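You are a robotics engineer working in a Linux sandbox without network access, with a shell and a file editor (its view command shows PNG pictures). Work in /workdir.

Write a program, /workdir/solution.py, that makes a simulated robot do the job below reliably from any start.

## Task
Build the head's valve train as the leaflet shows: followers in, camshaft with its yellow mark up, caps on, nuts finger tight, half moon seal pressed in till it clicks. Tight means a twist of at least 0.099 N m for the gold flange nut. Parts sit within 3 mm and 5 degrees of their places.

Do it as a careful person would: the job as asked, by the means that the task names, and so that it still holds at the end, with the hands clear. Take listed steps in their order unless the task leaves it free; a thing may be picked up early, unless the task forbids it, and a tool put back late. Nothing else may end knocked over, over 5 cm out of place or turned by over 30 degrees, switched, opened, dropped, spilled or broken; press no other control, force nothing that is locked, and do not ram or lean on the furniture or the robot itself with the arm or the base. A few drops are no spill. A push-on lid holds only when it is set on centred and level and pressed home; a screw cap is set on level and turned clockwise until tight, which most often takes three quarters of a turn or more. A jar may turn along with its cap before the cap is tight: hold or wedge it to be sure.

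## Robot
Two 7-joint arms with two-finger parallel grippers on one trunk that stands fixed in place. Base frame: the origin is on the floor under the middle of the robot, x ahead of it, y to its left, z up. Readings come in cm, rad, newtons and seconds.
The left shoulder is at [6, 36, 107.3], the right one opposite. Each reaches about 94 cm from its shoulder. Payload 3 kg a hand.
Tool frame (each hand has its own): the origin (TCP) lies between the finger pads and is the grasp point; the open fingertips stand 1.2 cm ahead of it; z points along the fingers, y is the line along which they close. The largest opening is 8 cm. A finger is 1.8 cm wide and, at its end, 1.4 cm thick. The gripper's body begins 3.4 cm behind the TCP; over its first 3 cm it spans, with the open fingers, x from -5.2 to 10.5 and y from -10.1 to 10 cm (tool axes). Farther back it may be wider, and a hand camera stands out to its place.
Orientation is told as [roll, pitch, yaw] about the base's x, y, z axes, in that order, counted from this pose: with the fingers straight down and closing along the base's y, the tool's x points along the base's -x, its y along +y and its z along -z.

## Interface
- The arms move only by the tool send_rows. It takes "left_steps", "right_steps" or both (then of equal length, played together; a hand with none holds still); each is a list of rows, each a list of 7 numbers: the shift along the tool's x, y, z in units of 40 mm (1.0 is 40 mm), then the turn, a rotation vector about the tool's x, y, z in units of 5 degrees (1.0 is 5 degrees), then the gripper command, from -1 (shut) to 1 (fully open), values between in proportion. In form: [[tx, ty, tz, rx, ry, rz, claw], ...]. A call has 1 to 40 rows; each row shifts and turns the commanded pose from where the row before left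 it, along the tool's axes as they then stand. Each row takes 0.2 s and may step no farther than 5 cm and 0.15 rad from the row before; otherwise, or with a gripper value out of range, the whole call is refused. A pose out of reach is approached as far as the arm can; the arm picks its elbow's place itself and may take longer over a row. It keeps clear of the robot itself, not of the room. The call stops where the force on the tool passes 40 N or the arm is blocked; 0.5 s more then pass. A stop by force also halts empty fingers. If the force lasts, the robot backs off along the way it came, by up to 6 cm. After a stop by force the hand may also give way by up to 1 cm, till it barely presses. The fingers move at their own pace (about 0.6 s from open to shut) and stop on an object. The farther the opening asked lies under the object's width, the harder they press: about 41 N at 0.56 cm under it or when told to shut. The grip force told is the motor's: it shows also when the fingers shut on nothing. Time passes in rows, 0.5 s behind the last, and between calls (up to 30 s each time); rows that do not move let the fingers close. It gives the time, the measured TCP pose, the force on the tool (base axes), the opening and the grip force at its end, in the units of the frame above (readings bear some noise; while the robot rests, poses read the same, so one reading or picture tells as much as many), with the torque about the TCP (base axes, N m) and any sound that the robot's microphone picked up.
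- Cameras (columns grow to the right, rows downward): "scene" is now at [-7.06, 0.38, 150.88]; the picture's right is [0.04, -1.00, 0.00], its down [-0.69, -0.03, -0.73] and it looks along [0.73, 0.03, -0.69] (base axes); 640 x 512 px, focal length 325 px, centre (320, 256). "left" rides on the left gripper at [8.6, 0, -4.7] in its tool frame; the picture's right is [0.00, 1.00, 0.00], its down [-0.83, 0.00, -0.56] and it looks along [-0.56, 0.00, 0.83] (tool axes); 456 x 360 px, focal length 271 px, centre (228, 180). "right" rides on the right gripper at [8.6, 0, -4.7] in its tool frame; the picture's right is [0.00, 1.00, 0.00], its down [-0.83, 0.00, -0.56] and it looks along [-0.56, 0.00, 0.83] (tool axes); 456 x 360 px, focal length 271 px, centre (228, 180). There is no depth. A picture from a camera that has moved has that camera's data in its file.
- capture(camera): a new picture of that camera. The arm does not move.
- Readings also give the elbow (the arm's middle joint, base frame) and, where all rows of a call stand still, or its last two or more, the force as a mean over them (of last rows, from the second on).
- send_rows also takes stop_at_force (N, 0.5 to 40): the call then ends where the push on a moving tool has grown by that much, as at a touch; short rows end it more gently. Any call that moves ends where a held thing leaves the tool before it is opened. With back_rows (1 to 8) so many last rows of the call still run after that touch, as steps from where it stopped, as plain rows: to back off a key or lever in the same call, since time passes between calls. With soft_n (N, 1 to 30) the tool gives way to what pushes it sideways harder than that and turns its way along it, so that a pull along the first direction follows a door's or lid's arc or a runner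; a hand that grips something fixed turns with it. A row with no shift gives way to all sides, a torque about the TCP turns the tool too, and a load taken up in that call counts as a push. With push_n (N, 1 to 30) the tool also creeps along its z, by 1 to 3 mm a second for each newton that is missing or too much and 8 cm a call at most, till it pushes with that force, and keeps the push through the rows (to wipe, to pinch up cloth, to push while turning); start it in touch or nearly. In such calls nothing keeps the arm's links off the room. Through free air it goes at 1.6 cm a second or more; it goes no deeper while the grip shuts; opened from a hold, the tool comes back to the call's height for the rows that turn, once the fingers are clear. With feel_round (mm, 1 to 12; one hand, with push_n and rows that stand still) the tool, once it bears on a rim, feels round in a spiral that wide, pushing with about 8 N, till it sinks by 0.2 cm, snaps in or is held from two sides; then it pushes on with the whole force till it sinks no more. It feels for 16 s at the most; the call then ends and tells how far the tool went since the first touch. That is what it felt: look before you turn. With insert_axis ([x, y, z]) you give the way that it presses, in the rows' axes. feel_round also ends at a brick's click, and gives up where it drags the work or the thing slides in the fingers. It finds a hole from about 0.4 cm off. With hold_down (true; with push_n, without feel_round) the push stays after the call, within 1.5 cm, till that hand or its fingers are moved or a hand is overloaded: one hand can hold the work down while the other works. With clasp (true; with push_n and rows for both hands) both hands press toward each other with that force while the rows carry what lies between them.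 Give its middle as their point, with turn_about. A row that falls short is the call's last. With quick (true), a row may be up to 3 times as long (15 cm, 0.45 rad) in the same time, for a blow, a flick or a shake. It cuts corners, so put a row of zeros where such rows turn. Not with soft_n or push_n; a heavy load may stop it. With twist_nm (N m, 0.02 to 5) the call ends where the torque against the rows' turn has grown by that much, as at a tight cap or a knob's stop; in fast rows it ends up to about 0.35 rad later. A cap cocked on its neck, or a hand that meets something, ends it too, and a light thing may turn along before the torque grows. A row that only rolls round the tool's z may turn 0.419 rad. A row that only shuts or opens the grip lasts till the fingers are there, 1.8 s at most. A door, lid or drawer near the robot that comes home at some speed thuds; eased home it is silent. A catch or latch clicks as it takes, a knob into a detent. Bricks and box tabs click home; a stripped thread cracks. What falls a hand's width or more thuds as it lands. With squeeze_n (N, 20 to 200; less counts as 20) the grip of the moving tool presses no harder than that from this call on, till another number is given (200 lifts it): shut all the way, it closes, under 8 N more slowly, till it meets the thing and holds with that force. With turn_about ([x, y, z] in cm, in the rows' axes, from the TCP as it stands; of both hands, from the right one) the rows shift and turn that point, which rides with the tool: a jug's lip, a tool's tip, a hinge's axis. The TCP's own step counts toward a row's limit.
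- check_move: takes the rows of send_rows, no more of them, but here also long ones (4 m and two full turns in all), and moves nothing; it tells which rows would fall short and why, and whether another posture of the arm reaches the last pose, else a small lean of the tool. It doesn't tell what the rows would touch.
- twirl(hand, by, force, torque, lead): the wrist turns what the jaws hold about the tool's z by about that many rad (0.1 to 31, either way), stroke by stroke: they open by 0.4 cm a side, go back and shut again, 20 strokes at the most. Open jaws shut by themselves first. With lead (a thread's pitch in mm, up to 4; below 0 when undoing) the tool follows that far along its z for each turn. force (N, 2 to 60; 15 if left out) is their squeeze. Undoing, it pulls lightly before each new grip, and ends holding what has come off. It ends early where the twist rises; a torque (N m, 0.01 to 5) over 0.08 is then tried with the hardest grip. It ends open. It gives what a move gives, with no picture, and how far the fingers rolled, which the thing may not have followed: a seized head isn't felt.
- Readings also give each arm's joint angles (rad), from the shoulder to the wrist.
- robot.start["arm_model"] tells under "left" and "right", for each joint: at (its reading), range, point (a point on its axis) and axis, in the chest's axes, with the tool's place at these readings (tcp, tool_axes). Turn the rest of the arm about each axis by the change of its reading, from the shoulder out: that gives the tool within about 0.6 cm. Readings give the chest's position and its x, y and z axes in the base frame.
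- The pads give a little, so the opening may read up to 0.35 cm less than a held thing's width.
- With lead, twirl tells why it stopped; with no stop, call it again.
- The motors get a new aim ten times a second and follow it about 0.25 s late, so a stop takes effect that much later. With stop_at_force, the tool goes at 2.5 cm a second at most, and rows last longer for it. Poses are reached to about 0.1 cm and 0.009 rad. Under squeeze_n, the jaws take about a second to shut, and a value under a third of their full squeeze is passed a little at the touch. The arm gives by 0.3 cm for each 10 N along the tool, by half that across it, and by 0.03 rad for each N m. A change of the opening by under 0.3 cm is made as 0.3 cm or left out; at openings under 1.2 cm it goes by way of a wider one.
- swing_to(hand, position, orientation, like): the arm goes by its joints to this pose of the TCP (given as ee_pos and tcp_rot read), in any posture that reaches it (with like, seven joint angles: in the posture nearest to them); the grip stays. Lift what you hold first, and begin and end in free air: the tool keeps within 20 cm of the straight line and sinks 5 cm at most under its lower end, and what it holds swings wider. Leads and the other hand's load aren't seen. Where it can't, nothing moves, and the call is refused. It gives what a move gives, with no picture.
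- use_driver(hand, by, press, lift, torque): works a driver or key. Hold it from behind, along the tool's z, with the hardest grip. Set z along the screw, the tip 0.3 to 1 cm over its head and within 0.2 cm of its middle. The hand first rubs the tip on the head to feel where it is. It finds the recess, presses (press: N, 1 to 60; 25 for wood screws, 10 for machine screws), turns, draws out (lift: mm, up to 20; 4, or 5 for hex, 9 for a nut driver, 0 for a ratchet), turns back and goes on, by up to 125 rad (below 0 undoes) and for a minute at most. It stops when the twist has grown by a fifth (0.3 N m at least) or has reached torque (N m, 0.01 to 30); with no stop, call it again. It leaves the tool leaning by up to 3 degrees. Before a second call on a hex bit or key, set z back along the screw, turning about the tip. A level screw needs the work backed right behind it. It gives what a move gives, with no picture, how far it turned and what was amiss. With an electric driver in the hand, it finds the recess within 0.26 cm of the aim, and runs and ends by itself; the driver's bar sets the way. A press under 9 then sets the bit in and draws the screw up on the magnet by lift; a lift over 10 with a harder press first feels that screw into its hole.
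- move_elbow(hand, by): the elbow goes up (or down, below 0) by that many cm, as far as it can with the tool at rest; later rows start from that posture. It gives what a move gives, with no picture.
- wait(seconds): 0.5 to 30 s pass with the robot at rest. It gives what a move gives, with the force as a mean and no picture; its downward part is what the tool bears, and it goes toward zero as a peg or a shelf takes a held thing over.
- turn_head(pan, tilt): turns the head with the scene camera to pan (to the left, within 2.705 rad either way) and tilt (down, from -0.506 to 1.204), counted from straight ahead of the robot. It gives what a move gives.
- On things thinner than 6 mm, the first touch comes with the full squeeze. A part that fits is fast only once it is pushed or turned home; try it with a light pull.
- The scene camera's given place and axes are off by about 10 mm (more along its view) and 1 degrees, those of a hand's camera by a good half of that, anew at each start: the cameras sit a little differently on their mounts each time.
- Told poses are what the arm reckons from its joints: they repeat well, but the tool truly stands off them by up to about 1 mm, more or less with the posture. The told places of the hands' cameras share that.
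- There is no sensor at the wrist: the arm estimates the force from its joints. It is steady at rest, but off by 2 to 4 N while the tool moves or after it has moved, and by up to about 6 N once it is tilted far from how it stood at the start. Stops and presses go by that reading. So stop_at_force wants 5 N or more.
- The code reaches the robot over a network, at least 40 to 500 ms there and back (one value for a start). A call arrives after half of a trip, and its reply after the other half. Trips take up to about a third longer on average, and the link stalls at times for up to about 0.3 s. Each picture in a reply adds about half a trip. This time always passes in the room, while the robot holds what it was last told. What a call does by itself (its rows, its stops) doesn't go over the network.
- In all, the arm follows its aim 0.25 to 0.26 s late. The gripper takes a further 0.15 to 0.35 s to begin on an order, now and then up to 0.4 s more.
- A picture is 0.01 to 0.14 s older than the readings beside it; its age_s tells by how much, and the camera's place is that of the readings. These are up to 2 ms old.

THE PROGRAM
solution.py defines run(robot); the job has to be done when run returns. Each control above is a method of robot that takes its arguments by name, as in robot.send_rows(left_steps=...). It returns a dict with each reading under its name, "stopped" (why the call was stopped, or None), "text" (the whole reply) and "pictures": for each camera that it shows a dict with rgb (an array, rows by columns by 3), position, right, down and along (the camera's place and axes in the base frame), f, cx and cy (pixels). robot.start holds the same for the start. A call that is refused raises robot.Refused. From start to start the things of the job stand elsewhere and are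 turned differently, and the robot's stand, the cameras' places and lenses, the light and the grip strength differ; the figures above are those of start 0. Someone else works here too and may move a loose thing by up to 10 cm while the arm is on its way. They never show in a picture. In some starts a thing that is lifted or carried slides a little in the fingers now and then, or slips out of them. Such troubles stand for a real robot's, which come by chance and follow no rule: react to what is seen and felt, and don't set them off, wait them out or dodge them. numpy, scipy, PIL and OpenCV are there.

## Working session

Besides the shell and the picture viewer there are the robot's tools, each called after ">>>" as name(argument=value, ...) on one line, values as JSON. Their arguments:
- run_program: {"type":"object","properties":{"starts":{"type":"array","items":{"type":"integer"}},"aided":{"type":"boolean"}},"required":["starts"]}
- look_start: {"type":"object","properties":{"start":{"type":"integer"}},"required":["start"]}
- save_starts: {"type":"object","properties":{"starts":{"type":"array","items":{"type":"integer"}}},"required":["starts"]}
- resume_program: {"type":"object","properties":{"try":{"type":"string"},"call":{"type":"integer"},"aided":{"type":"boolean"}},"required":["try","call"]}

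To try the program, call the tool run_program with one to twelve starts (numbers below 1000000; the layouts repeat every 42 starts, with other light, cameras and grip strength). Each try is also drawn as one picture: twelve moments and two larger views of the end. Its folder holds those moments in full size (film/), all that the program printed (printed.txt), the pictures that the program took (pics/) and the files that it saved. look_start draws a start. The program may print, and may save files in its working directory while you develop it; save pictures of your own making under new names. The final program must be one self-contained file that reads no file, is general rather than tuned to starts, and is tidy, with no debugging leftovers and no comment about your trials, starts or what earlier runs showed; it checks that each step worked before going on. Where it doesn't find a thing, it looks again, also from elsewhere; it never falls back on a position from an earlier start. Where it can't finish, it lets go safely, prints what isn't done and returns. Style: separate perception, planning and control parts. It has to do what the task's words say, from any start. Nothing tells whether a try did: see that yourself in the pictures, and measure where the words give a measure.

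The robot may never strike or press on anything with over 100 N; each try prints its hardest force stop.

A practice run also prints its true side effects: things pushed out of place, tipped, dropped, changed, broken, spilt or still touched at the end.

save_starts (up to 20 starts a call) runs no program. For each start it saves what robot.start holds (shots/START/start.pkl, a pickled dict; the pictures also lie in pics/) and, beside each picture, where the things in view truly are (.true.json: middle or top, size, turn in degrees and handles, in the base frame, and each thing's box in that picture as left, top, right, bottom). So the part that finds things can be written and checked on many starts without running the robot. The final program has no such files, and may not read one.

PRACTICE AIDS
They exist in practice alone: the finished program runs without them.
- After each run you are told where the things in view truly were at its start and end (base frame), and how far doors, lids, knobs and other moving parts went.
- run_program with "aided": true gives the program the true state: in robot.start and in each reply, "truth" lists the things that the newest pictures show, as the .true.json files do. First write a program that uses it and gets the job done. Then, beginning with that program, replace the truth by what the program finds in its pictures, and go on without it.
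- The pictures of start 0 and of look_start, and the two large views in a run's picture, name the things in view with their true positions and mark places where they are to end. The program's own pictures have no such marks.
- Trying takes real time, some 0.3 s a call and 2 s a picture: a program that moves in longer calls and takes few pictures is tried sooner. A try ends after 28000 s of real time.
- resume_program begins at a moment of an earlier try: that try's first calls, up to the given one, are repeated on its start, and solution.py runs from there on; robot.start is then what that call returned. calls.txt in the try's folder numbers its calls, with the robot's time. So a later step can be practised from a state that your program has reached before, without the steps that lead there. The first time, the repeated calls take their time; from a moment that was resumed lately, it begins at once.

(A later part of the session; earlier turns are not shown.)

```bash
cd /workdir; cat dev/src/e_planning.py
```

```text
# ============================================================================
# Planning: which arm takes a part, with which grip, and along which way
# ============================================================================

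REACH = 71.2
YAW_RANGE = 152
UPPER_ARM, FOREARM = 32.66, 39.28
UNKNOWN_TOP = BENCH_Z + 5


def wrist_at(arm, poses):
    """Where the wrist's joints meet: behind the tool, and off its axis toward the shoulder."""
    axes = poses[..., :3, 2]
    behind = poses[..., :3, 3] - WRIST_BACK * axes
    inward = arm.shoulder - behind
    inward = inward - np.sum(inward * axes, -1, keepdims=True) * axes
    return behind + WRIST_OFFSET * inward / np.linalg.norm(inward, axis=-1, keepdims=True)


def stretch(arm, poses):
    """The distance from the shoulder to the wrist, which sets what the arm can reach."""
    return np.linalg.norm(wrist_at(arm, poses) - arm.shoulder, axis=-1)


def easy_yaw(arm, positions):
    """The tool's yaw at which the wrist is in the middle of its travel."""
    way = positions - arm.shoulder
    return np.degrees(np.arctan2(way[..., 1], way[..., 0])) - 45 * arm.sign


def wrist_turn(arm, poses):
    yaws = np.degrees(np.arctan2(-poses[..., 1, 0], -poses[..., 0, 0]))
    return wrap(yaws - easy_yaw(arm, poses[..., :3, 3]))


def corner_angle(side, other_side, opposite):
    return np.degrees(np.arccos(np.clip((side ** 2 + other_side ** 2 - opposite ** 2) / (2 * side * other_side), -1, 1)))


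def posture_cost(arm, poses, reach=REACH):
    """How near each tool pose brings an arm with its elbow up to a joint's end or to a singularity."""
    way = wrist_at(arm, poses) - arm.shoulder
    span, level = np.linalg.norm(way, axis=1), np.linalg.norm(way[:, :2], axis=1)
    outward = way * [1, 1, 0] / level[:, None]
    slope = np.degrees(np.arctan2(level, -way[:, 2]))
    shoulder_lean = 165.4 - slope - corner_angle(UPPER_ARM, span, FOREARM)
    forearm_lean = slope - corner_angle(FOREARM, span, UPPER_ARM) - 12.1
    bend = forearm_lean - np.degrees(np.arctan2(np.sum(poses[:, :3, 2] * outward, 1), -poses[:, 2, 2]))
    forearm = outward * sin(forearm_lean)[:, None] - np.outer(cos(forearm_lean), [0, 0, 1])
    x, y, _ = np.einsum("nij,ni->jn", poses[:, :3, :3], forearm)
    turns = np.abs(wrist_turn(arm, poses))
    leaning_turns = np.abs(wrap(np.degrees(np.arctan2(-y, -x)) + 45 * arm.sign))
    costs = (0.5 * np.maximum(span - 69.5, 0) + 0.02 * np.maximum(np.maximum(turns, leaning_turns) - 135, 0)
             + 0.1 * np.maximum(28 - bend, 0) + 0.2 * np.maximum(12 - bend, 0) + 0.15 * np.maximum(10 - shoulder_lean, 0))
    able = (span < reach) & (turns < YAW_RANGE) & np.where(bend > 10, leaning_turns < YAW_RANGE + 10, bend > -29)
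    return np.where(able, costs, np.inf)


def within_reach(arm, pose):
    """The pose, drawn toward the shoulder as far as the arm needs."""
    inward = (arm.shoulder - pose[:3, 3]) * [1, 1, 0]
    while stretch(arm, pose) > REACH + 0.2:
        pose = shift(*0.2 * inward / np.linalg.norm(inward)) @ pose
    return pose


def bearings(arm, pose):
    """A tool pose as the shoulder sees it: heading, distance, height, the two leans, and the twist."""
    x, y, z = pose[:3, 3] - arm.shoulder
    heading = np.degrees(np.arctan2(y, x))
    rotation = Rotation.from_matrix((spin(z=-heading) @ pose @ FINGERS_DOWN)[:3, :3])
    twist = wrap(2 * np.degrees(np.arctan2(*rotation.as_quat()[2:])) + 45 * arm.sign) - 45 * arm.sign
    lean = (rotation * Rotation.from_euler("z", -twist, degrees=True)).as_rotvec(degrees=True)
    return np.array([heading, np.hypot(x, y), z, *lean[:2], twist])


def glide(arm, start, goal, step=4.0):
    """The poses from one to another in an arc round the shoulder, with the wrist turning the way that it can."""
    def poses(count):
        return [shift(*arm.shoulder) @ spin(z=heading) @ shift(distance, 0, z) @ spin(*lean) @ spin(z=twist) @ FINGERS_DOWN
                for heading, distance, z, *lean, twist in np.linspace(bearings(arm, start), bearings(arm, goal), count + 1)]

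    sample = np.array(poses(6))
    changes = inverse(sample[:-1]) @ sample[1:]
    turn = np.degrees(Rotation.from_matrix(changes[:, :3, :3]).magnitude()).max()
    return poses(int(6 * max(np.linalg.norm(changes[:, :3, 3], axis=1).max() / step, turn / 8)) + 1)[1:]


class Relief:
    """The heights of what stands on the bench, as a map in the head's frame."""

    CELL, HALF = 0.2, 60

    def __init__(self, parts, rest):
        tops = [(apply(pose, [[x + i * dx, y + j * dy, top] for i in (-1, 1) for j in (-1, 1)]))
                for pose, blocks in [(np.eye(4), FIXED_BLOCKS), (RACK_POSE, RACK_BLOCKS), (rest, REST_BLOCKS)]
                if pose is not None for x, y, dx, dy, top in blocks]
        tops += [apply(part.pose, prism.corners) for part in parts for prism in part.shape.prisms]
        heights = np.full((round(2 * self.HALF / self.CELL),) * 2, BENCH_Z, np.float32)
        for corners in sorted(tops, key=lambda corners: corners[:, 2].max()):
            cv2.fillConvexPoly(heights, cv2.convexHull(self.cells(corners)), float(corners[:, 2].max()))
        self.lean = cv2.erode(heights, np.ones((3, 3), np.uint8))
        self.tight, self.roomy = (
            cv2.dilate(heights, cv2.getStructuringElement(cv2.MORPH_ELLIPSE, (size, size))) for size in (3, 13))

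    def cells(self, points):
        cells = np.round((points[..., :2] + self.HALF) / self.CELL)
        return np.clip(cells, 0, 2 * self.HALF / self.CELL - 1).astype(np.int32)

    def hides(self, points, eye):
        """Which points lie in or behind something, as seen from the eye."""
        rays = points[..., None, :] + np.linspace(0, 0.9, 60)[:, None] ** 2 * (eye - points[..., None, :])
        columns, rows = np.moveaxis(self.cells(rays), -1, 0)
        return np.any(rays[..., 2] < self.lean[rows, columns] - 0.25, -1)

    def hit(self, eye, sight, height):
        """Where a line of sight first comes within a height of the map."""
        points = eye + np.arange(5, 60, 0.1)[:, None] * sight
        columns, rows = self.cells(points).T
        return points[np.argmax(points[:, 2] < self.lean[rows, columns] + height)]

    def room(self, points):
        """How high each set of points is over the map: reckoned tightly, and with a margin to the sides."""
        columns, rows = np.moveaxis(self.cells(points), -1, 0)
        return [(points[..., 2] - heights[rows, columns]).min(-1) for heights in (self.tight, self.roomy)]


def placed(poses, points):
    return points @ poses[:, :3, :3].transpose(0, 2, 1) + poses[:, None, :3, 3]


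def hand_at(arm, poses):
    """For each tool pose, points on the hand's body and on the forearm's end."""
    wrists = wrist_at(arm, poses)
    ahead = (wrists - arm.shoulder) * [1, 1, 0]
    ahead /= np.linalg.norm(ahead, axis=1, keepdims=True)
    axes = np.stack([ahead, np.cross(ahead, [0, 0, arm.sign]), 0 * ahead + [0, 0, 1]], 1)
    return np.concatenate([placed(poses, HAND_BODY), wrists[:, None] + FOREARM_END @ axes], 1)


def rack_gap(arm, poses):
    """How far the wrist is from the rack for each tool pose."""
    (x, y, half_x, half_y, top), = RACK_BLOCKS
    wrists = apply(inverse(RACK_POSE), wrist_at(arm, poses))
    beyond = np.c_[np.abs(wrists[:, :2] - [x, y]) - [half_x, half_y], wrists[:, 2] - top]
    return np.linalg.norm(np.maximum(beyond, 0), axis=1) - WRIST_RADIUS


def strain(arm, relief, poses, opening, reach=REACH):
    """How awkward each tool pose is; infinite where the arm cannot take it or the hand would hit something."""
    costs = posture_cost(arm, poses, reach) + 0.35 * np.maximum(4.5 - rack_gap(arm, poses), 0) ** 2
    able = np.isfinite(costs)
    body = hand_at(arm, poses[able])
    (body_room, body_margin), (finger_room, _) = (
        relief.room(body), relief.room(placed(poses[able], finger_points(opening))))
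    lowest = body[..., 2].min(1)
    cramped = 0.4 * np.maximum(UNKNOWN_TOP - lowest, 0) + 0.5 * np.clip(0.3 - body_margin, 0, 1.5)
    costs[able] += np.where((body_room > 0) & (finger_room > 0) & (lowest > BENCH_Z + 1.6), cramped, np.inf)
    for pose in arm.shunned:
        costs += 10 * np.all(np.abs(poses - pose)[:, :3] < np.c_[np.full((3, 3), 0.3), (1.5, 1.5, 4.5)], (1, 2))
    return costs


def route(arm, relief, goal, load, clearance=1.5, pace=4.0):
    """The poses from where the arm is to a goal: up as far as needed, across, and down."""
    start = arm.aim
    across = np.array([within_reach(arm, pose) for pose in [start] + glide(arm, start, goal, 1.0)])
    ahead = np.vstack([finger_points(arm.gap), finger_points(max(arm.gap, arm.opening)), load])
    points = np.concatenate([hand_at(arm, across), placed(across, ahead)], 1)
    clear = np.minimum(relief.room(points)[1], points[..., 2].min(1) - BENCH_Z - 1.3)
    height = np.max(across[:, 2, 3] + clearance - clear)
    first, last = (within_reach(arm, shift(z=max(0, height - pose[2, 3])) @ pose) for pose in (start, goal))
    way = [within_reach(arm, pose) for pose in glide(arm, first, last, pace)]
    if first[2, 3] > start[2, 3]:
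        way = [within_reach(arm, pose) for pose in glide(arm, start, shift(z=height - start[2, 3]) @ start, 2.0)] + [first] + way
    if last[2, 3] > goal[2, 3]:
        way += [last] * 2 + [within_reach(arm, pose) for pose in glide(arm, shift(z=height - goal[2, 3]) @ goal, goal, 2.0)]
    return [step for before, after in zip([start] + way, way + [goal]) for step in glide(arm, before, after, 4.8)]


def looking_at(point, distance, yaw, pitch, roll=0):
    """The tool pose whose camera has a point in the middle of its free view."""
    tool = tool_pose((0, 0, 0), yaw, pitch, roll)
    return shift(*point - apply(tool @ CAMERA_MOUNT, [0, -distance * sin(8), distance * cos(8)])) @ tool


def plan_blind_look(arm, point):
    """A tool pose that looks down on a point from so high that nothing on the bench is in the way, or None."""
    choices = np.array(list(itertools.product(range(0, 360, 30), (36, 25))))
    poses = np.array([looking_at(point, 32.5, *choice) for choice in choices])
    costs = posture_cost(arm, poses) + np.abs(sin(choices[:, 0])) + 0.15 * (36 - choices[:, 1])
    return poses[costs.argmin()] if np.isfinite(costs.min()) else None


def plan_head_look(arm, relief, turn, pitch):
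    """A tool pose with about this turn of the wrist and this pitch that shows many bolt holes, or None."""
    choices = np.array(list(itertools.product((0, -5, 5, -10, 10), (22, 26), range(-5, 56, 10), range(-30, 31, 15))))
    yaw = easy_yaw(arm, np.zeros(3)) - arm.sign * turn
    poses = np.array([looking_at([0, y, FLOOR_Z], distance, yaw, *lean) for y, distance, *lean in choices])
    cameras = poses @ CAMERA_MOUNT
    across, down, depth = np.moveaxis(placed(inverse(cameras), BOLT_HOLES), -1, 0)
    sights = cameras[:, None, :3, 3] - BOLT_HOLES
    steep = sights[..., 2] > cos(36) * np.linalg.norm(sights, axis=2)
    shown = np.sum(steep & (np.abs(across / depth) < 0.75) & (np.abs(down / depth + 0.13) < 0.44), 1)
    costs = strain(arm, relief, shift(z=-3) @ poses, 8) + np.abs(choices[:, 2:] - [pitch, 0]) @ [0.12, 0.04] - shown
    costs[(shown < 3) | (stretch(arm, poses) > REACH)] = np.inf
    return poses[costs.argmin()] if np.isfinite(costs.min()) else None


def plan_look(arms, relief, point, distance, unlike=()):
    """The arm and the tool pose that look down on a point best, and unlike cameras at some other places."""
    choices = np.array(list(itertools.product((distance, distance + 4, distance + 9), range(0, 360, 30), (42, 32, 20, 5))))
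    poses = np.array([looking_at(point, *choice) for choice in choices])
    eyes = (poses @ CAMERA_MOUNT)[:, :3, 3]
    flaws = 0.25 * (choices[:, 0] - distance) + 0.1 * (42 - choices[:, 2])
    flaws += [5 * relief.hides(point + [0, 0, 1], eye) for eye in eyes]
    for other in unlike:
        flaws += [0.15 * max(0, 40 + 5 * len(unlike) - angle_between(eye - point, other - point)) for eye in eyes]
    costs = np.array([strain(arm, relief, shift(z=-2) @ poses, 8) + flaws + 0.7 * arm.parked
                      + np.abs(wrist_turn(arm, poses) - wrist_turn(arm, arm.aim)) / 200 for arm in arms])
    if not np.isfinite(costs.min()):
        raise Trouble("no camera gets over that place")
    side, best = np.unravel_index(costs.argmin(), costs.shape)
    return arms[side], poses[best]


def tips_on(point, yaw, pitch):
    """The tool pose in which the lowest edge of the shut fingers lies on a point."""
    tool = tool_pose((0, 0, 0), yaw, pitch)
    return shift(*point - apply(tool, [-0.9 * np.sign(pitch), 0, 1.2])) @ tool


def plan_press(arms, relief, points, yaws):
    """The arm and the tool pose that set the shut fingers on one of some points most squarely."""
    choices = list(itertools.product(points, yaws, (0, -8, 8, -15, 15, -22, 22)))
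    poses = np.array([tips_on(np.array(point), yaw, pitch) for point, yaw, pitch in choices])
    leans = np.array([abs(pitch) for _, _, pitch in choices])
    costs = np.array([strain(arm, relief, shift(z=0.4) @ poses, 0) + leans / 5 + arm.parked for arm in arms])
    if not np.isfinite(costs.min()):
        raise Trouble("no fingertip gets to that place")
    side, best = np.unravel_index(costs.argmin(), costs.shape)
    return arms[side], poses[best]


@dataclass(eq=False)
class Grip:
    """The tool's pose in a part's frame, and the part's width between the pads.

    A grip that is not square reaches farther, but is only good for shifting a part on the bench.
    A part that lies twisted to the pads takes up more than its width, by the overhang.
    The grip still takes if a touch stops the hand early by its leeway.
    """

    pose: np.ndarray
    width: float
    cost: float
    square: bool = True
    overhang: float = 0.0
    leeway: float = 0.2

    @property
    def opening(self):
        return min(8.0, self.width + self.overhang + OPEN_TO_TAKE)


def grip_from_above(tips, yaw, pitch, width, roll=0, twist=0, aside=0.0, cost=0.0):
    """A grip on a part's z axis, or aside from it along y, with the fingertips' lowest corner at a given height."""
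    height = tips + 1.2 * cos(pitch) + 0.9 * abs(sin(pitch))
    slant = np.hypot(roll, twist)
    return Grip(tool_pose((0, aside, height), yaw + twist, pitch, roll), width, cost + (pitch / 22) ** 2 + slant / 2, slant == 0)


PITCHES = (0, -5, 5, -8, 8, -11, 11, -15, 15, -19, 19, -23, 23, -27, 27, 32)
SLANTS = [(pitch, roll) for pitch in range(-24, 25, 6) for roll in range(-21, 22, 3) if roll]
DEPTHS = [(0.95, 0), (1.3, 1.5), (1.7, 4)]
GRIPS = {
    FOLLOWER: [grip_from_above(tips, 0, pitch, 3.0, cost=cost) for tips, cost in DEPTHS for pitch in PITCHES]
    + [grip_from_above(1.0, 0, pitch, 3.0, roll) for pitch, roll in SLANTS],
    CAP: [grip_from_above(1.3, 0, pitch, 1.6) for pitch in PITCHES]
    + [grip_from_above(1.1, 0, pitch, 1.6, roll) for pitch, roll in SLANTS if abs(roll) < 16],
    NUT: [grip_from_above(0.3, 0, pitch, 1.3) for pitch in PITCHES],
    SEAL: [grip_from_above(-0.85, 0, pitch, 1.3) for pitch in PITCHES]
    + [grip_from_above(-0.85, 0, pitch, 1.3, roll, twist) for pitch, roll in SLANTS for twist in (0, -6, 6, -14, 14, -22, 22)]
    + [grip_from_above(-0.45 - abs(pitch) / 90, 90, pitch, 3.35, aside=aside) for pitch in PITCHES[:9] for aside in (-0.15, 0.15)]
    + [grip_from_above(-0.45 - abs(pitch) / 150, 90, pitch, 3.35, roll, cost=2) for pitch, roll in SLANTS if abs(roll) < 7],
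    CAMSHAFT: [Grip(tool_pose((0, -4.75, 0), yaw, 0, roll) @ shift(z=-0.3), 2.2, (roll / 30) ** 2)
               for yaw in (90, -90) for roll in range(-45, 46, 5)],
}
OPEN_TO_TAKE, OPEN_TO_LEAVE = 1.3, 0.7


def alike(kind, pose):
    """All the poses in which a part looks as it does in this one."""
    return np.array([pose @ spin(z=angle) for angle in range(0, 360, kind.symmetry)])


def rate_grips(choices, relief, kind, pose, slack):
    """For each pair of arm and grip that can have a part in this pose: the cost, and the tool's pose."""
    rated, poses = {}, alike(kind, pose)
    for (arm, width), group in itertools.groupby(choices, lambda choice: (choice[0], choice[1].width)):
        grips = [grip for _, grip in group]
        tools = poses @ np.array([grip.pose for grip in grips])[:, None]
        costs = strain(arm, relief, tools.reshape(-1, 4, 4), width + slack).reshape(len(grips), -1)
        for grip, options, ratings in zip(grips, tools, costs + np.abs(wrist_turn(arm, tools)) / 500):
            if np.isfinite(ratings.min()):
                rated[arm, grip] = ratings.min() + grip.cost / 2, options[ratings.argmin()]
    return rated


@dataclass
class Leg:
    """One carry of a part: to its goal or, if it is not the last leg, to a place on the bench, where it may topple."""

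    arm: object
    grip: Grip
    take: np.ndarray
    leave: np.ndarray
    last: bool
    cost: float
    topples: bool = False

    def grasps(self, gap):
        """Whether fingers at this gap have the part as planned; a pinch may turn it as it closes."""
        least, most = (-0.38 * self.grip.width, self.grip.overhang + 1.15) if self.topples else (-0.4, 0.12 if self.grip.square else 0.3)
        return least < gap - self.grip.width < most


def legs_between(takes, leaves, last, further=0.0):
    return [Leg(*choice, takes[choice][1], leaves[choice][1], last, takes[choice][0] + leaves[choice][0] + further)
            for choice in takes if choice in leaves]


def cheapest(legs):
    return min(legs, key=lambda leg: leg.cost, default=None)


def rate_goal(arms, relief, kind, goal):
    square = [grip for grip in GRIPS[kind] if grip.square]
    return rate_grips(itertools.product(arms, square), relief, kind, goal, OPEN_TO_LEAVE)


def plan_direct(arms, relief, part, goal):
    """The best way to carry a part to its goal in one leg, or None."""
    leaves = rate_goal(arms, relief, part.kind, goal)
    return cheapest(legs_between(rate_grips(leaves, relief, part.kind, part.pose, OPEN_TO_TAKE), leaves, True))


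def remoteness(arms, points):
    """How far points are from the farther shoulder."""
    return np.max([np.linalg.norm(points[..., :2] - arm.shoulder[:2], axis=-1) for arm in arms], 0)


def resting_spots(arms, relief, part, spots):
    """Of spots of (x, y, level, room), those that take a part, each with a cost; the handiest come first.

    A good spot is roomy, near the part, and well away from the bench's front edge.
    """
    size = part.kind.shape.girth
    spots = spots[spots[:, 3] > size + 0.5]
    spots = spots[relief.room(spots[:, None, :3] + np.c_[arc(size), np.full(24, 0.1)])[1] > 0]
    costs = (np.maximum(2 + size - spots[:, 3], 0) + np.interp(spots[:, 0], (-22, -19, -15), (5, 1, 0))
             + 0.04 * np.linalg.norm(spots[:, :2] - part.centre[:2], axis=1))
    chosen = []
    for k in np.argsort(costs + 0.25 * np.maximum(remoteness(arms, spots) - 76, 0)):
        if len(chosen) < 60 and all(np.linalg.norm(spots[k, :2] - other[:2]) > 1.8 for other, _ in chosen):
            chosen.append((spots[k, :3], costs[k]))
    return chosen


def plan_relay(arms, relief, part, goal, spots):
    """A leg to a place on the bench from where another arm or another grip does better, or None."""
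    kind = part.kind
    for square in (True, False):
        choices = itertools.product(arms, [grip for grip in GRIPS[kind] if grip.square == square])
        takes = rate_grips(choices, relief, kind, part.pose, OPEN_TO_TAKE)
        if takes:
            break
    takes = dict(sorted(takes.items(), key=lambda item: item[1][0])[:12])
    leaves = rate_goal(arms, relief, kind, goal)
    legs = []
    spots = resting_spots(arms, relief, part, spots) if takes and leaves else []
    for (spot, cramped), yaw in itertools.product(spots, range(0, kind.symmetry, 30)):
        place = Part(kind, np.eye(4)).resting(*spot, yaw).pose
        onward = cheapest(legs_between(rate_grips(leaves, relief, kind, place, OPEN_TO_TAKE + 0.4), leaves, True))
        if onward or remoteness(arms, place[:3, 3]) < remoteness(arms, part.centre) - 3:
            further = cramped + (onward.cost if onward else 20)
            legs += legs_between(takes, rate_grips(takes, relief, kind, place, OPEN_TO_TAKE), False, further)
        if sum(leg.cost < 20 for leg in legs) > 150:
            break
    return cheapest(legs)


SPROCKET_GRIPS = [Grip(spin(y=lean) @ tool_pose((0, SPROCKET_Y, 3.2), yaw), 0.7, (lean / 30) ** 2)
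                  for yaw in (0, 180) for lean in range(-40, 41, 5)]
LOBE_GRIPS = [Grip(spin(y=lean) @ tool_pose((0, BORES[2], 2.2), yaw), 1.4, 4 + (lean / 20) ** 2, False, leeway=0.55)
              for yaw in (0, 180) for lean in range(-45, 46, 5)]


def plan_roll(arms, relief, camshaft, roll):
    """A leg that pinches the sprocket and takes back a camshaft's roll, or as much of it as is easy; or None."""
    legs = []
    leaves = rate_grips(itertools.product(arms, SPROCKET_GRIPS), relief, CAMSHAFT, camshaft.pose, OPEN_TO_TAKE)
    for turn in np.arange(min(abs(roll), 60), 0, -10):
        takes = rate_grips(leaves, relief, CAMSHAFT, camshaft.pose @ spin(y=turn * np.sign(roll)), OPEN_TO_TAKE)
        legs += legs_between(takes, leaves, False, abs(roll) / turn * 3)
    return cheapest(legs)


def about_axis(pose, start, goal):
    """The poses from one to another that is turned from it about the y axis of a pose."""
    change = inverse(pose) @ goal @ inverse(start) @ pose
    turn = Rotation.from_matrix(change[:3, :3]).as_rotvec(degrees=True)[1]
    return [pose @ spin(y=angle) @ inverse(pose) @ start for angle in np.linspace(0, turn, int(abs(turn) / 3) + 2)]


def plan_to_rest(arms, relief, camshaft, rest):
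    """A leg that lays the camshaft on its rest, however that rolls it, or None.

    Close by the head, the hand only fits lengthwise; it then pinches the lobe by the middle of the weight.
    """
    choices = list(itertools.product(arms, GRIPS[CAMSHAFT] + LOBE_GRIPS))
    takes, leaves = (rate_grips(choices, relief, CAMSHAFT, pose, OPEN_TO_TAKE) for pose in (camshaft.pose, rest))
    return cheapest([Leg(arm, grip, take, leave, False, cost + further)
                     for (arm, grip), (cost, take) in takes.items() for (other, end), (further, leave) in leaves.items()
                     if other is arm and np.allclose(grip.pose[1], end.pose[1])])


# Where a part can be pinched however it lies: a point between the pads, their line and the width, in its frame.
PINCHES = {
    FOLLOWER: [((0, 0, z), (0, 1, 0), 3.0) for z in (0.6, 1.28, 1.95)]
    + [((0, 0, 1.28), (0, 0, 1), 2.6), ((0, 0, 1.28), (0, 0.757, 0.653), 3.9)],
    CAP: [((0, 0, 1), (1, 0, 0), 6.7)] + [((x, 0, 1.2), (0, 1, 0), 1.6) for x in (-2.4, 0, 2.4)]
    + [((x, 0, 1), (0, 0, 1), 2.0) for x in (-2.4, 2.4)],
    NUT: [((0, 0, z), (0, 1, 0), 1.4) for z in (0.2, 0.55, 0.85)] + [((0, 0, 0.55), (0, 0, 1), 1.1)],
    SEAL: [((0, 0, -0.35), (1, 0, 0), 3.35), ((0, 0, -0.7), (0, 1, 0), 1.3), ((0, 0, -0.83), (0, 0, 1), 1.67)],
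}
PINCH_PITCHES = np.arange(-25, 51, 5)


def pinch_frames(part):
    """Level frames whose y is a line along which pads can close on a part, with its width and how it lies to them.

    It lies askew by a turn about the frame's x, and twisted by a turn about its z.
    """
    poses = alike(part.kind, part.pose)
    for point, line, width in PINCHES[part.kind]:
        x, y, z = np.vstack([poses[:, :3, :3] @ line, -poses[:, :3, :3] @ line]).T
        yaws, slopes = np.degrees(np.arctan2(-x, y)), np.degrees(np.arctan2(z, np.hypot(x, y)))
        for yaw in yaws[np.abs(slopes).argmin()] + np.arange(0, 360, 10):
            k = np.argmax(y * cos(yaw) - x * sin(yaw))
            if abs(slopes[k]) < 24 and abs(wrap(yaws[k] - yaw)) < 46:
                yield shift(*apply(poses[k % len(poses)], point)) @ spin(z=yaw), width, slopes[k], wrap(yaws[k] - yaw)


def pinches(arm, relief, part):
    """The tool's pose and the grip for each way in which an arm can pinch a part as it lies.

    The pads close level, and turn a part that lies askew square to them.
    """
    leans = np.array(list(itertools.product(PINCH_PITCHES, (1, 0.6, 0.3), (0, 0.5))))
    corners = np.array([tips_on(np.array([np.sign(pitch) * (0.9 - abs(pitch) / 50 + aside), 0, 0]), 0, pitch)
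                        for pitch, _, aside in leans])
    flaws = (leans[:, 0] / 45) ** 2 + 3 * (1 - leans[:, 1]) ** 2 + 5 * leans[:, 2]
    for middle, width, askew, twist in pinch_frames(part):
        span = 2 * np.abs(apply(inverse(middle) @ part.pose, part.shape.points)[:, 1]).max() if abs(twist) > 6 else width
        tools = corners.copy()
        tools[:, 2, 3] -= leans[:, 1] * min(1.3, middle[2, 3] - part.foot - 0.15)
        costs = strain(arm, relief, middle @ tools, min(8, span + OPEN_TO_TAKE))
        costs += flaws + abs(askew) / 6 + abs(twist) / 8 + (width > 3.5)
        able = np.isfinite(costs) & (placed(middle @ tools, HAND_BODY)[..., 2].min(1) > part.foot + 0.5) & (span < 7.5)
        for tool, cost in zip(tools[able], costs[able]):
            yield middle @ tool, Grip(inverse(part.pose) @ middle @ spin(x=askew) @ tool, width, cost, False, span - width, 1.0)


def righting_cost(arms, relief, part, places):
    """For each frame in which a part is left to fall on its side, how awkward it will be to stand it up from there."""
    x, y, _ = -part.pose[:3, 2]
    tools = places @ spin(z=np.degrees(np.arctan2(y, x))) @ tips_on(np.array([-0.5, 0, 0.15]), 0, -20)
    opening = min(8, 2 * part.shape.girth + OPEN_TO_TAKE)
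    return np.minimum(12, np.min([strain(arm, relief, tools, opening) for arm in arms], 0))


def plan_rescue(arms, relief, part, spots):
    """A leg that takes a fallen or hemmed-in part to a free spot and leaves it as upright as the hand can, or None."""
    spots = resting_spots(arms, relief, part, spots)
    places = np.array([shift(*spot) @ spin(z=yaw) for spot, _ in spots for yaw in range(0, 360, 30)])
    legs = []
    for arm in arms if spots else []:
        options = list(pinches(arm, relief, part))
        in_tool = inverse(np.reshape([grip.pose for _, grip in options], (-1, 4, 4)))
        for pitch in PINCH_PITCHES if options else []:
            lean = tips_on(np.zeros(3), 0, pitch)
            tilts = np.degrees(np.arccos(np.clip((lean @ in_tool)[:, 2, 2], -1, 1)))
            falls = placed(lean @ in_tool, part.shape.points[::3])[..., 2].min(1)
            flaws = np.interp(tilts, (0, 15, 50, 180), (0, 1, 9, 24)) + 2 * np.maximum(falls, 0) + (pitch / 45) ** 2
            flaws += [grip.cost for _, grip in options]
            k = flaws.argmin()
            (take, grip), held = options[k], part.at(lean @ in_tool[k])
            leaves = places @ shift(*-held.centre[:2], -min(falls[k], -0.05)) @ lean
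            costs = flaws[k] + strain(arm, relief, leaves, grip.opening) + np.repeat([each for _, each in spots], 12)
            if tilts[k] > 20:
                costs += min(1, tilts[k] / 20 - 1) * righting_cost(arms, relief, held, places)
            if np.isfinite(costs.min()):
                legs.append(Leg(arm, grip, take, leaves[costs.argmin()], False, costs.min(), True))
    return cheapest(legs)


@dataclass
class Strokes:
    """How a nut is turned: from the first yaw clockwise by the sweep, again and again."""

    arm: object
    pitch: float
    first: float
    sweep: float


def nut_tool(stud, tips, yaw, pitch):
    return shift(*stud[:2]) @ grip_from_above(tips, yaw, pitch, 1.3).pose


def plan_strokes(arms, relief, stud, tips):
    """The arm and the lean that turn a nut farthest in one stroke with the least lean."""
    options = []
    turns = np.arange(-150, 151, 10)
    for arm, pitch in itertools.product(arms, (0, -5, -10, -15, -20, -24, 10, 20, 28)):
        yaws = easy_yaw(arm, stud) + turns
        poses = np.array([nut_tool(stud, tips, yaw, pitch) for yaw in yaws])
        costs = strain(arm, relief, poses, 2.2, REACH - 0.6 if pitch else REACH)
        for sweep in (60, 120, 180, 240):
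            windows = np.lib.stride_tricks.sliding_window_view(costs + np.abs(turns) / 1000, sweep // 10 + 1).max(1)
            cost = windows.min() + 180 / sweep + (pitch / 18) ** 2 + 0.5 * bool(pitch) + 0.3 * arm.parked
            options.append((cost, Strokes(arm, pitch, yaws[windows.argmin()] + sweep, sweep)))
    cost, strokes = min(options, key=lambda option: option[0])
    if not np.isfinite(cost):
        raise Trouble("no arm can turn the nut")
    return strokes
```

```bash
cd /workdir; cat dev/src/f_control.py; sed -n 1,330p dev/src/g_job.py
```

```text
# ============================================================================
# Control: an arm, commanded in the head's frame
# ============================================================================

class Lost(Trouble):
    """A part is not where it was thought to be."""


class Dropped(Lost):
    """A part has left the fingers."""


class Stuck(Exception):
    """The job cannot be finished."""


class Arm:
    """Sends poses as rows and keeps track of the commanded pose, its aim."""

    EASY_JOINTS = np.array([-0.6, 0.35, 0, 1.6, 0, 1.2, -0.8])

    def __init__(self, robot, side, readings):
        self.robot, self.side, self.readings = robot, side, readings
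        self.sign = 1 if side == "left" else -1
        self.origin = np.eye(4)
        self.mount = CAMERA_MOUNT
        self.aim = self.pose
        self.opening = 8.0
        self.parked = False
        self.shunned = []
        self.heard_click = False

    @property
    def pose(self):
        roll, pitch, yaw = np.degrees(self.readings[self.side + "_tcp_rot"])
        return inverse(self.origin) @ tool_pose(self.readings[self.side + "_ee_pos"], yaw, pitch, roll)

    @property
    def gap(self):
        return self.readings[self.side + "_finger_gap"]

    @property
    def shoulder(self):
        return apply(inverse(self.origin), np.add(self.readings["chest position"], [6, 36 * self.sign, 0]))

    @property
    def parking(self):
        return inverse(self.origin) @ tool_pose((60, 74 * self.sign, 112), -10 * self.sign)

    @property
    def contorted(self):
        """Whether the shoulder or the wrist has flipped over, which leaves the arm little room to move."""
        joints = np.array(self.readings[self.side + "_joint angles"])
        return np.any(np.abs(joints[[0, 2, 4]]) > [1.9, 1.5, 2.0]) or joints[5] < -0.1

    def rebase(self, origin):
        """From now on, reckons from this pose of the present frame."""
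        self.origin = self.origin @ origin
        self.aim = inverse(origin) @ self.aim

    def look(self):
        return View(self.robot.capture(camera=self.side)["pictures"][self.side], self.pose, self.mount, self.gap)

    def play(self, steps, **options):
        """Plays poses, and numbers as finger openings; tells why the robot stopped, if it did."""
        for first in range(0, len(steps), 40):
            rows = []
            for step in steps[first:first + 40]:
                pose, self.opening = (self.aim, step) if np.isscalar(step) else (step, self.opening)
                change = inverse(self.aim) @ pose
                turn = Rotation.from_matrix(change[:3, :3]).as_rotvec(degrees=True)
                rows.append(np.round([*change[:3, 3] / 4, *turn / 5, self.opening / 4 - 1], 7).tolist())
                self.aim = pose
            try:
                self.readings.update(self.robot.send_rows(**{self.side + "_steps": rows}, **options))
            except self.robot.Refused as refusal:
                self.aim = self.pose
                raise Trouble(f"a move was refused: {refusal}") from refusal
            self.heard_click |= any(sound in self.readings["text"] for sound in ("click", "snap"))
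            stop = self.readings["stopped"]
            if stop:
                self.aim = self.pose
                if "left the tool" in stop:
                    raise Dropped("the part left the fingers")
                return stop
        return None

    def off_aim(self):
        miss = inverse(self.aim) @ self.pose
        return np.linalg.norm(miss[:3, 3]) > 0.45 or Rotation.from_matrix(miss[:3, :3]).magnitude() > 0.04

    def follow(self, poses):
        """Goes through free air to the last pose and comes to rest there."""
        goal = poses[-1]
        for _ in range(3):
            stop = self.play(poses + [goal] * 2)
            if stop:
                raise Trouble(f"the {self.side} arm was stopped on its way: {stop}")
            if not self.off_aim():
                miss = inverse(self.aim) @ self.pose
                turn = Rotation.from_matrix(miss[:3, :3]).as_rotvec(degrees=True)
                self.aim = self.aim @ shift(*miss[:3, 3] / 2) @ spin(*turn / 2)
                return
            self.aim = self.pose
            poses = glide(self, self.aim, goal)
        raise Trouble(f"the {self.side} arm falls short")

    def swing_home(self):
        """Goes by the joints to the parking pose, in an easy posture."""
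        home = self.origin @ self.parking
        orientation = Rotation.from_matrix((home @ FINGERS_DOWN)[:3, :3]).as_euler("xyz")
        like = self.EASY_JOINTS * [self.sign, 1, 1, 1, 1, 1, 1]
        try:
            self.readings.update(self.robot.swing_to(
                hand=self.side, position=home[:3, 3].tolist(), orientation=orientation.tolist(), like=like.tolist()))
        except self.robot.Refused as refusal:
            raise Trouble(f"a swing was refused: {refusal}") from refusal
        self.aim = self.pose

    def lift_elbow(self):
        """Brings the elbow up, which draws the wrist in toward the shoulder."""
        with suppress(self.robot.Refused):
            self.readings.update(self.robot.move_elbow(hand=self.side, by=20))

    def go(self, goal, step=2.0):
        self.follow(glide(self, self.aim, goal, step))

    def rise(self, height):
        self.go(within_reach(self, shift(z=height) @ self.aim))

    def touch(self, goal, force, step=0.2):
        """Goes slowly toward a goal; tells whether something was in the way."""
        stop = self.play(glide(self, self.aim, goal, step) + [goal], stop_at_force=force)
        if self.off_aim():
            self.aim = self.pose
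        return stop is not None

    def feel_in(self, width_mm):
        """Feels round on a rim till the held part sinks in; tells whether it was felt to be in."""
        stop = self.play([self.aim] * 3, push_n=6, feel_round=width_mm, insert_axis=(-self.aim[2, :3]).tolist())
        self.aim = self.pose
        return "held from two sides" in (stop or "")

    def open_to(self, opening):
        self.play([float(min(opening, 8)), self.aim])

    def close(self, squeeze):
        self.play([0.0, self.aim, self.aim], squeeze_n=squeeze)

    def press(self, pose, span, force, step=0.1):
        """Presses down through a span of heights over a pose and lifts off again; returns where it stopped."""
        self.go(shift(z=span[0]) @ pose)
        self.touch(shift(z=span[1]) @ pose, force, step)
        height = self.pose[2, 3] - pose[2, 3]
        self.go(shift(z=span[0]) @ pose)
        return height


# ============================================================================
# The job
# ============================================================================

@dataclass
class Fit:
    """How a kind of part goes in, by its heights over its seat.

    It meets the head at the first, is surely inside below the second, and rests at the last.
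    It is let go at the third, or lower if the hand has room. It is carried with a clearance.
    """

    seats: list
    meets: float
    inside: float
    let_go: float
    rests: float
    squeeze: float = 60
    clearance: float = 1.5


FITS = {
    FOLLOWER: Fit([shift(0, y, -4.35) for y in BORES], 1.75, 1.35, 1.15, 0),
    CAMSHAFT: Fit([shift()], 1.5, 0.25, 0, 0, clearance=4),
    CAP: Fit([shift(0, y, 0) for y in BEARINGS], 3.1, 2.5, 1.1, 0),
    NUT: Fit([shift(x, y, 2) for y in BEARINGS for x in (-STUD_X, STUD_X)], 1.1, 0.92, 0.7, 0.7),
    SEAL: Fit([shift(0, NOTCH_Y, 0)], 0.9, 0.72, 0.6, 0.15, squeeze=25),
}
LIKENESS = {FOLLOWER: 0.36, CAMSHAFT: 0.16, CAP: 0.45, NUT: 0.28, SEAL: 0.18}
NO_LOAD = np.zeros((0, 3))
MOST_ROLL = 15
NUT_LEAD, NUT_OPENING, LOWEST_TIPS = 0.125, 2.2, 2.4


def tips_at(nut):
    """The fingertips' height for turning a nut on its stud: over its flange, and clear of the cap."""
    return max(LOWEST_TIPS, nut.pose[2, 3] + 0.3)


def seat_of(part):
    """The seat in which a part stands, or None."""
    fit, symmetry = FITS[part.kind], part.kind.symmetry
    square = part.kind in (FOLLOWER, NUT) or abs((yaw_of(part.pose) + 8) % symmetry - 8) < 8
    for seat in fit.seats if square and part.upright else []:
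        x, y, z = (part.pose - seat)[:3, 3]
        if np.hypot(x, y) < 0.35 and -0.5 < z < fit.inside:
            return seat
    return None


class Bench:
    """What is known of the bench, and the looking that keeps this up to date."""

    LOOK_FIRST = {FOLLOWER: (-7, 23), CAMSHAFT: (-15, -1), NUT: (-14, -26), CAP: (-4, -26), SEAL: (5, -26)}
    LOOK_NEXT = [(-16, 20), (3, 26), (-16, 9), (-16, -12), (-8, -38), (4, -38)]

    def __init__(self, robot):
        readings = dict(robot.start)
        self.arms = [Arm(robot, side, readings) for side in ("left", "right")]
        self.parts = []
        self.rest = None
        self.surveys = []
        self.mistaken = []
        self.patience = 1
        self.taken = []

    @property
    def working_arm(self):
        return min(self.arms, key=lambda arm: arm.parked)

    def relief(self, without=None):
        return Relief([part for part in self.parts if part is not without], self.rest)

    def loose(self, kind):
        return [part for part in self.parts if part.kind is kind and not part.fitted]

    def missing(self, kind):
        return len(FITS[kind].seats) - sum(part.kind is kind for part in self.parts)

    def on_rest(self, camshaft):
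        journals = [[0, y, 0] for y in BEARINGS]
        return self.rest is not None and np.all(np.abs(apply(inverse(self.rest) @ camshaft.pose, journals) - journals) < [0.6, 1.5, 0.8])

    def spots(self, kind, rough=False):
        """Where a part may be set down: on bare bench, on the empty rest, and where other parts have stood.

        A follower's pocket only takes a follower, and only if it is set down neatly.
        """
        spots = [[*part.centre[:2], part.foot, 3.5] for part in self.taken if part.upright and part.foot < BENCH_Z + 2
                 and (part.kind in (CAP, NUT) or part.kind is kind is FOLLOWER and not rough)]
        if self.rest is not None and not self.loose(CAMSHAFT):
            spots += [[*apply(self.rest, [x, y, REST_PLATE]), 4.5 + x / 2] for x in (0, -1.9) for y in (0, -3, 3)]
        return np.vstack([*spots, bare_spots([view for _, view in self.surveys], self.relief())])

    def park(self, arm):
        def there():
            return np.linalg.norm((arm.pose - arm.parking)[:3, 3]) < 3

        for _ in range(0 if arm.parked else 3):
            with suppress(Trouble):
                arm.follow(route(arm, self.relief(), arm.parking, NO_LOAD))
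            if arm.contorted or not there():
                arm.swing_home()
            if there():
                arm.parked = True
                return
        if not arm.parked:
            raise Trouble(f"the {arm.side} arm does not get out of the way")

    def bring(self, arm, goal, hold=None):
        """Moves an arm clear of everything to a pose, with the other one out of the way."""
        for each in self.arms:
            if each is not arm or (arm.contorted and not hold):
                self.park(each)
        arm.parked = False
        if hold:
            load = apply(hold.pose, hold.part.shape.points[::3])
            way = route(arm, self.relief(hold.part), goal, load, FITS[hold.part.kind].clearance, 2.6)
        else:
            way = route(arm, self.relief(), goal, NO_LOAD)
        by_rack = rack_gap(arm, np.array(way)) < 7
        try:
            if by_rack[-1]:
                arm.follow(way[:by_rack.argmax() + 1])
                arm.lift_elbow()
                way = way[by_rack.argmax():]
            arm.follow(way)
        except Lost:
            raise
        except Trouble:
            arm.shunned.append(goal)
            raise

    def find_head(self):
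        """Looks down on the bench here and there till the head shows, and makes it the frame."""
        for arm in self.arms:
            arm.rise(max(0, 113 - arm.aim[2, 3]))
            arm.swing_home()
            arm.parked = True
        for x, y in [(74, -4), (74, -17), (66, -34), (74, 9), (72, 24), (62, 40), (58, -14), (58, 8), (66, -52)]:
            arm = self.arms[y < 0]
            pose = plan_blind_look(arm, np.array([x, y, 82.0]))
            if pose is None:
                continue
            over = within_reach(arm, shift(z=112 - pose[2, 3]) @ pose)
            arm.follow(glide(arm, arm.aim, over) + glide(arm, over, pose))
            head = find_head(arm.look())
            if head is not None:
                arm.parked = False
                for each in self.arms:
                    each.rebase(head)
                return
            arm.follow(glide(arm, arm.aim, over) + glide(arm, over, arm.parking))
        raise Stuck("the head is nowhere to be seen")

    def calibrate(self, arm):
        """Looks at the head from several sides and touches its wall, to learn where it and the camera are."""
        calibration = Calibration()
        for turn, pitch in [(135, 45), (100, 5), (55, 35), (5, 5), (-45, 35), (-95, 15), (-135, 35), (-20, 25),
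                            (75, 15), (120, 25), (140, 5)]:
            pose = plan_head_look(arm, self.relief(), turn, pitch)
            if pose is not None:
                with suppress(Trouble):
                    self.bring(arm, pose)
                    calibration.add(arm.look())
            if len(calibration.sightings) >= 6:
                break
        if len(calibration.sightings) < 4 or calibration.misfit > 0.2:
            raise Trouble(f"the {arm.side} camera does not make out the head")
        _, pose = plan_press([arm], self.relief(), [(-WALL_X, y, 0) for y in (-13, -4.75, 4.75, 13)], range(0, 360, 30))
        arm.close(20)
        self.bring(arm, calibration.head @ shift(z=2.5) @ pose)
        height = arm.press(calibration.head @ pose, (0.9, -0.9), 6)
        if abs(height) < 0.6:
            calibration.fix_height(calibration.head[2, 3] + height)
        arm.rebase(calibration.head)
        arm.mount = calibration.mount
        arm.opening = 8.0

    def overlook(self, point, distance, arms=None, unlike=()):
        """A picture from above a point, from another side if the first cannot be reached."""
        for _ in range(3):
            arm, pose = plan_look(arms or self.arms, self.relief(), point, distance, unlike)
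            arm.opening = 8.0
            with suppress(Trouble):
                self.bring(arm, pose)
                return arm.look()
        raise Trouble("no camera gets over that place")

    def survey(self, point, distance=27):
        """Looks down on a patch of the bench, and keeps the picture to compare later ones with."""
        view = self.overlook(np.array(point, float), distance)
        self.surveys.append((self.working_arm, view))
        return view

    def newcomers(self, kind, view, level, least):
        """The upright parts that a picture shows on a level, where no part is known to be; the clearest first."""
        found = []
        for part in sight_parts(kind, view, level, 3 if kind is CAMSHAFT else 6 + 2 * len(FITS[kind].seats)):
            if likeness(part, [view]) < least:
                break
            known = self.parts + found
            relief = Relief(known, None if kind is CAMSHAFT else self.rest)
            in_line = any(other.kind is kind and angle_between(part.centre - view.eye, other.centre - view.eye) < 1.5 for other in known)
            rests = relief.hides(part.core, view.eye).mean() < 0.15 and relief.room(part.centre[None])[0] < 4.5
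            if rests and not in_line and not self.doubted(part):
                found.append(part)
        return found

    def doubted(self, part):
        """Whether such a part was thought to lie there before, in vain, too often."""
        mistakes = [other for other in self.mistaken if other.kind is part.kind and np.linalg.norm(part.centre - other.centre) < 1]
        return len(mistakes) > self.patience

    def search(self, kind):
        """Surveys the bench, from a likely place outward, till every part of a kind is accounted for."""
        level = BENCH_Z + (1.1 if kind is CAMSHAFT else 0.6)
        places = [*self.LOOK_FIRST.values(), *self.LOOK_NEXT]
        for place in sorted(places, key=lambda place: np.hypot(*np.subtract(place, self.LOOK_FIRST[kind]))):
            if self.missing(kind):
                with suppress(Trouble):
                    self.parts += self.newcomers(kind, self.survey([*place, level]), level, LIKENESS[kind])[:self.missing(kind)]
        if self.rest is None and self.loose(CAMSHAFT):
            self.rest = self.loose(CAMSHAFT)[0].pose

    def suspects(self, kind, near):
        """Places where a lost part may lie: the surveys are made again, the nearest first, and compared."""
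        for arm, before in sorted(self.surveys, key=lambda survey: np.linalg.norm((survey[1].eye - near)[:2])):
            arm.opening = 8.0
            try:
                self.bring(arm, before.tool)
            except Trouble:
                continue
            view, relief = arm.look(), self.relief()
            levels = [BENCH_Z + 0.6] + [FLOOR_Z] * (kind is not FOLLOWER)
            points = [part.centre for level in levels for part in self.newcomers(kind, view, level, 0.85 * LIKENESS[kind])[:2]]
            size = 0.8 * min(kind.shape.radius, 2.5)
            pixels = changes(before, view, self.parts + self.taken, size * view.focal / 22)
            yield from points + [relief.hit(view.eye, sight, size + 0.3) for sight in view.sights(pixels)]

    def inspect(self, kind, point):
        """Looks at a place from all round; returns how clearly a part of a kind shows there, and the part."""
        def possible(part):
            heights = relief.room(apply(part.pose, part.shape.points)[:, None])[0]
            lies = np.percentile(heights, 90) > 0.3 and heights.min() < 3 and part.foot > BENCH_Z - 0.35
            free = not (part.in_wall or any(map(part.overlaps, self.parts)) or self.doubted(part))
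            return free and (lies or seat_of(part) is not None)

        relief = Relief(self.parts, None if kind is CAMSHAFT else self.rest)
        views = []
        for _ in range(5):
            with suppress(Trouble):
                views.append(self.overlook(point, 25 if kind is CAMSHAFT else 15, unlike=[view.eye for view in views]))
        part = identify(kind, views, point, possible) if len(views) > 1 else None
        if part is None:
            return 0, None
        part.seat = seat_of(part)
        return self.clarity(part, views), part

    def clarity(self, part, views):
        """How surely some pictures show a part; 1 is beyond doubt.

        Less is asked of a follower or a cap on its side, whose flank mirrors the bench. More is asked of
        the seal, which any dark corner resembles, and of whatever looked the same in the surveys.
        """
        seen, asked = likeness(part, views), LIKENESS[part.kind]
        if part.kind in (FOLLOWER, CAP) and abs(part.pose[2, 2]) < 0.3 and not part.in_head:
            asked *= 0.69
        if part.kind is SEAL:
            asked *= 1.25
        if not any(map(part.overlaps, self.taken)) and any(agreement(part, view) > 0.85 * seen for _, view in self.surveys):
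            asked *= 1.25
        return seen / asked

    def recover(self, kind, near, first=()):
        """Finds a part that has dropped, toppled or been moved, looking at some places first."""
        best, inspected = (0, None), []
        for point in itertools.chain(first, self.suspects(kind, near)):
            if all(np.linalg.norm((point - other)[:2]) > 1.5 for other in inspected):
                inspected.append(point)
                best = max(best, self.inspect(kind, point), key=lambda found: found[0])
            if best[0] > 1:
                break
        if best[0] > 0.8:
            self.parts.append(best[1])

    def measure(self, part, leg):
        """Finds a small part's exact pose in two close pictures: one from above, one on the way down to it."""
        arm = leg.arm
        close = within_reach(arm, shift(z=3.5) @ leg.take)
        views = [self.overlook(part.centre, 15, [arm], [(close @ arm.mount)[:3, 3]])]
        arm.opening = min(8.0, leg.grip.opening + 1.5)
        self.bring(arm, close)
        views.append(arm.look())
        self.refine(part, [part] + spot_parts(part, views[:1], np.r_[part.centre[:2], part.foot], 2, 1), views)

    def measure_camshaft(self, camshaft):
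        """Finds the camshaft's exact pose in a picture of each half; returns its roll."""
        camshaft.pose = unrolled(camshaft.pose)
        views = [self.overlook(apply(camshaft.pose, [0, y, 0]), 19) for y in (3, -12)]
        self.refine(camshaft, [camshaft], views)
        camshaft.pose = unrolled(camshaft.pose)
        return self.roll(camshaft.pose, views[1])

    @staticmethod
    def refine(part, guesses, views):
        """Gives a part the pose, near one of some guesses, that the pictures bear out."""
        seen = clearest([align(guess, views, sighted_freedoms(guess, views[0], 0.35, 1.1)) for guess in guesses], views)[0]
        tilted = align(seen, views, tilt_freedoms(seen))
        seen = tilted if likeness(tilted, views) > 1.25 * likeness(seen, views) else seen
        scores = [likeness(seen, [view]) / LIKENESS[part.kind] for view in views]
        if np.mean(scores) < 1 or min(scores) < 0.65:
            raise Lost(f"the {part.kind.name} is not where it was")
        part.pose = seen.pose

    def roll(self, pose, view):
        """How far the camshaft's mark is from the top; if it shows from no side, it is taken to be low down."""
        views = [view]
        while (roll := mark_angle(pose, views[-1])) is None:
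            if len(views) == 3:
                return 135
            views.append(self.overlook(apply(pose, [0, SPROCKET_Y, 0]), 17, unlike=[each.eye for each in views]))
        return roll


class Hold:
    """A part in an arm's fingers, with its pose in the tool's frame."""
```

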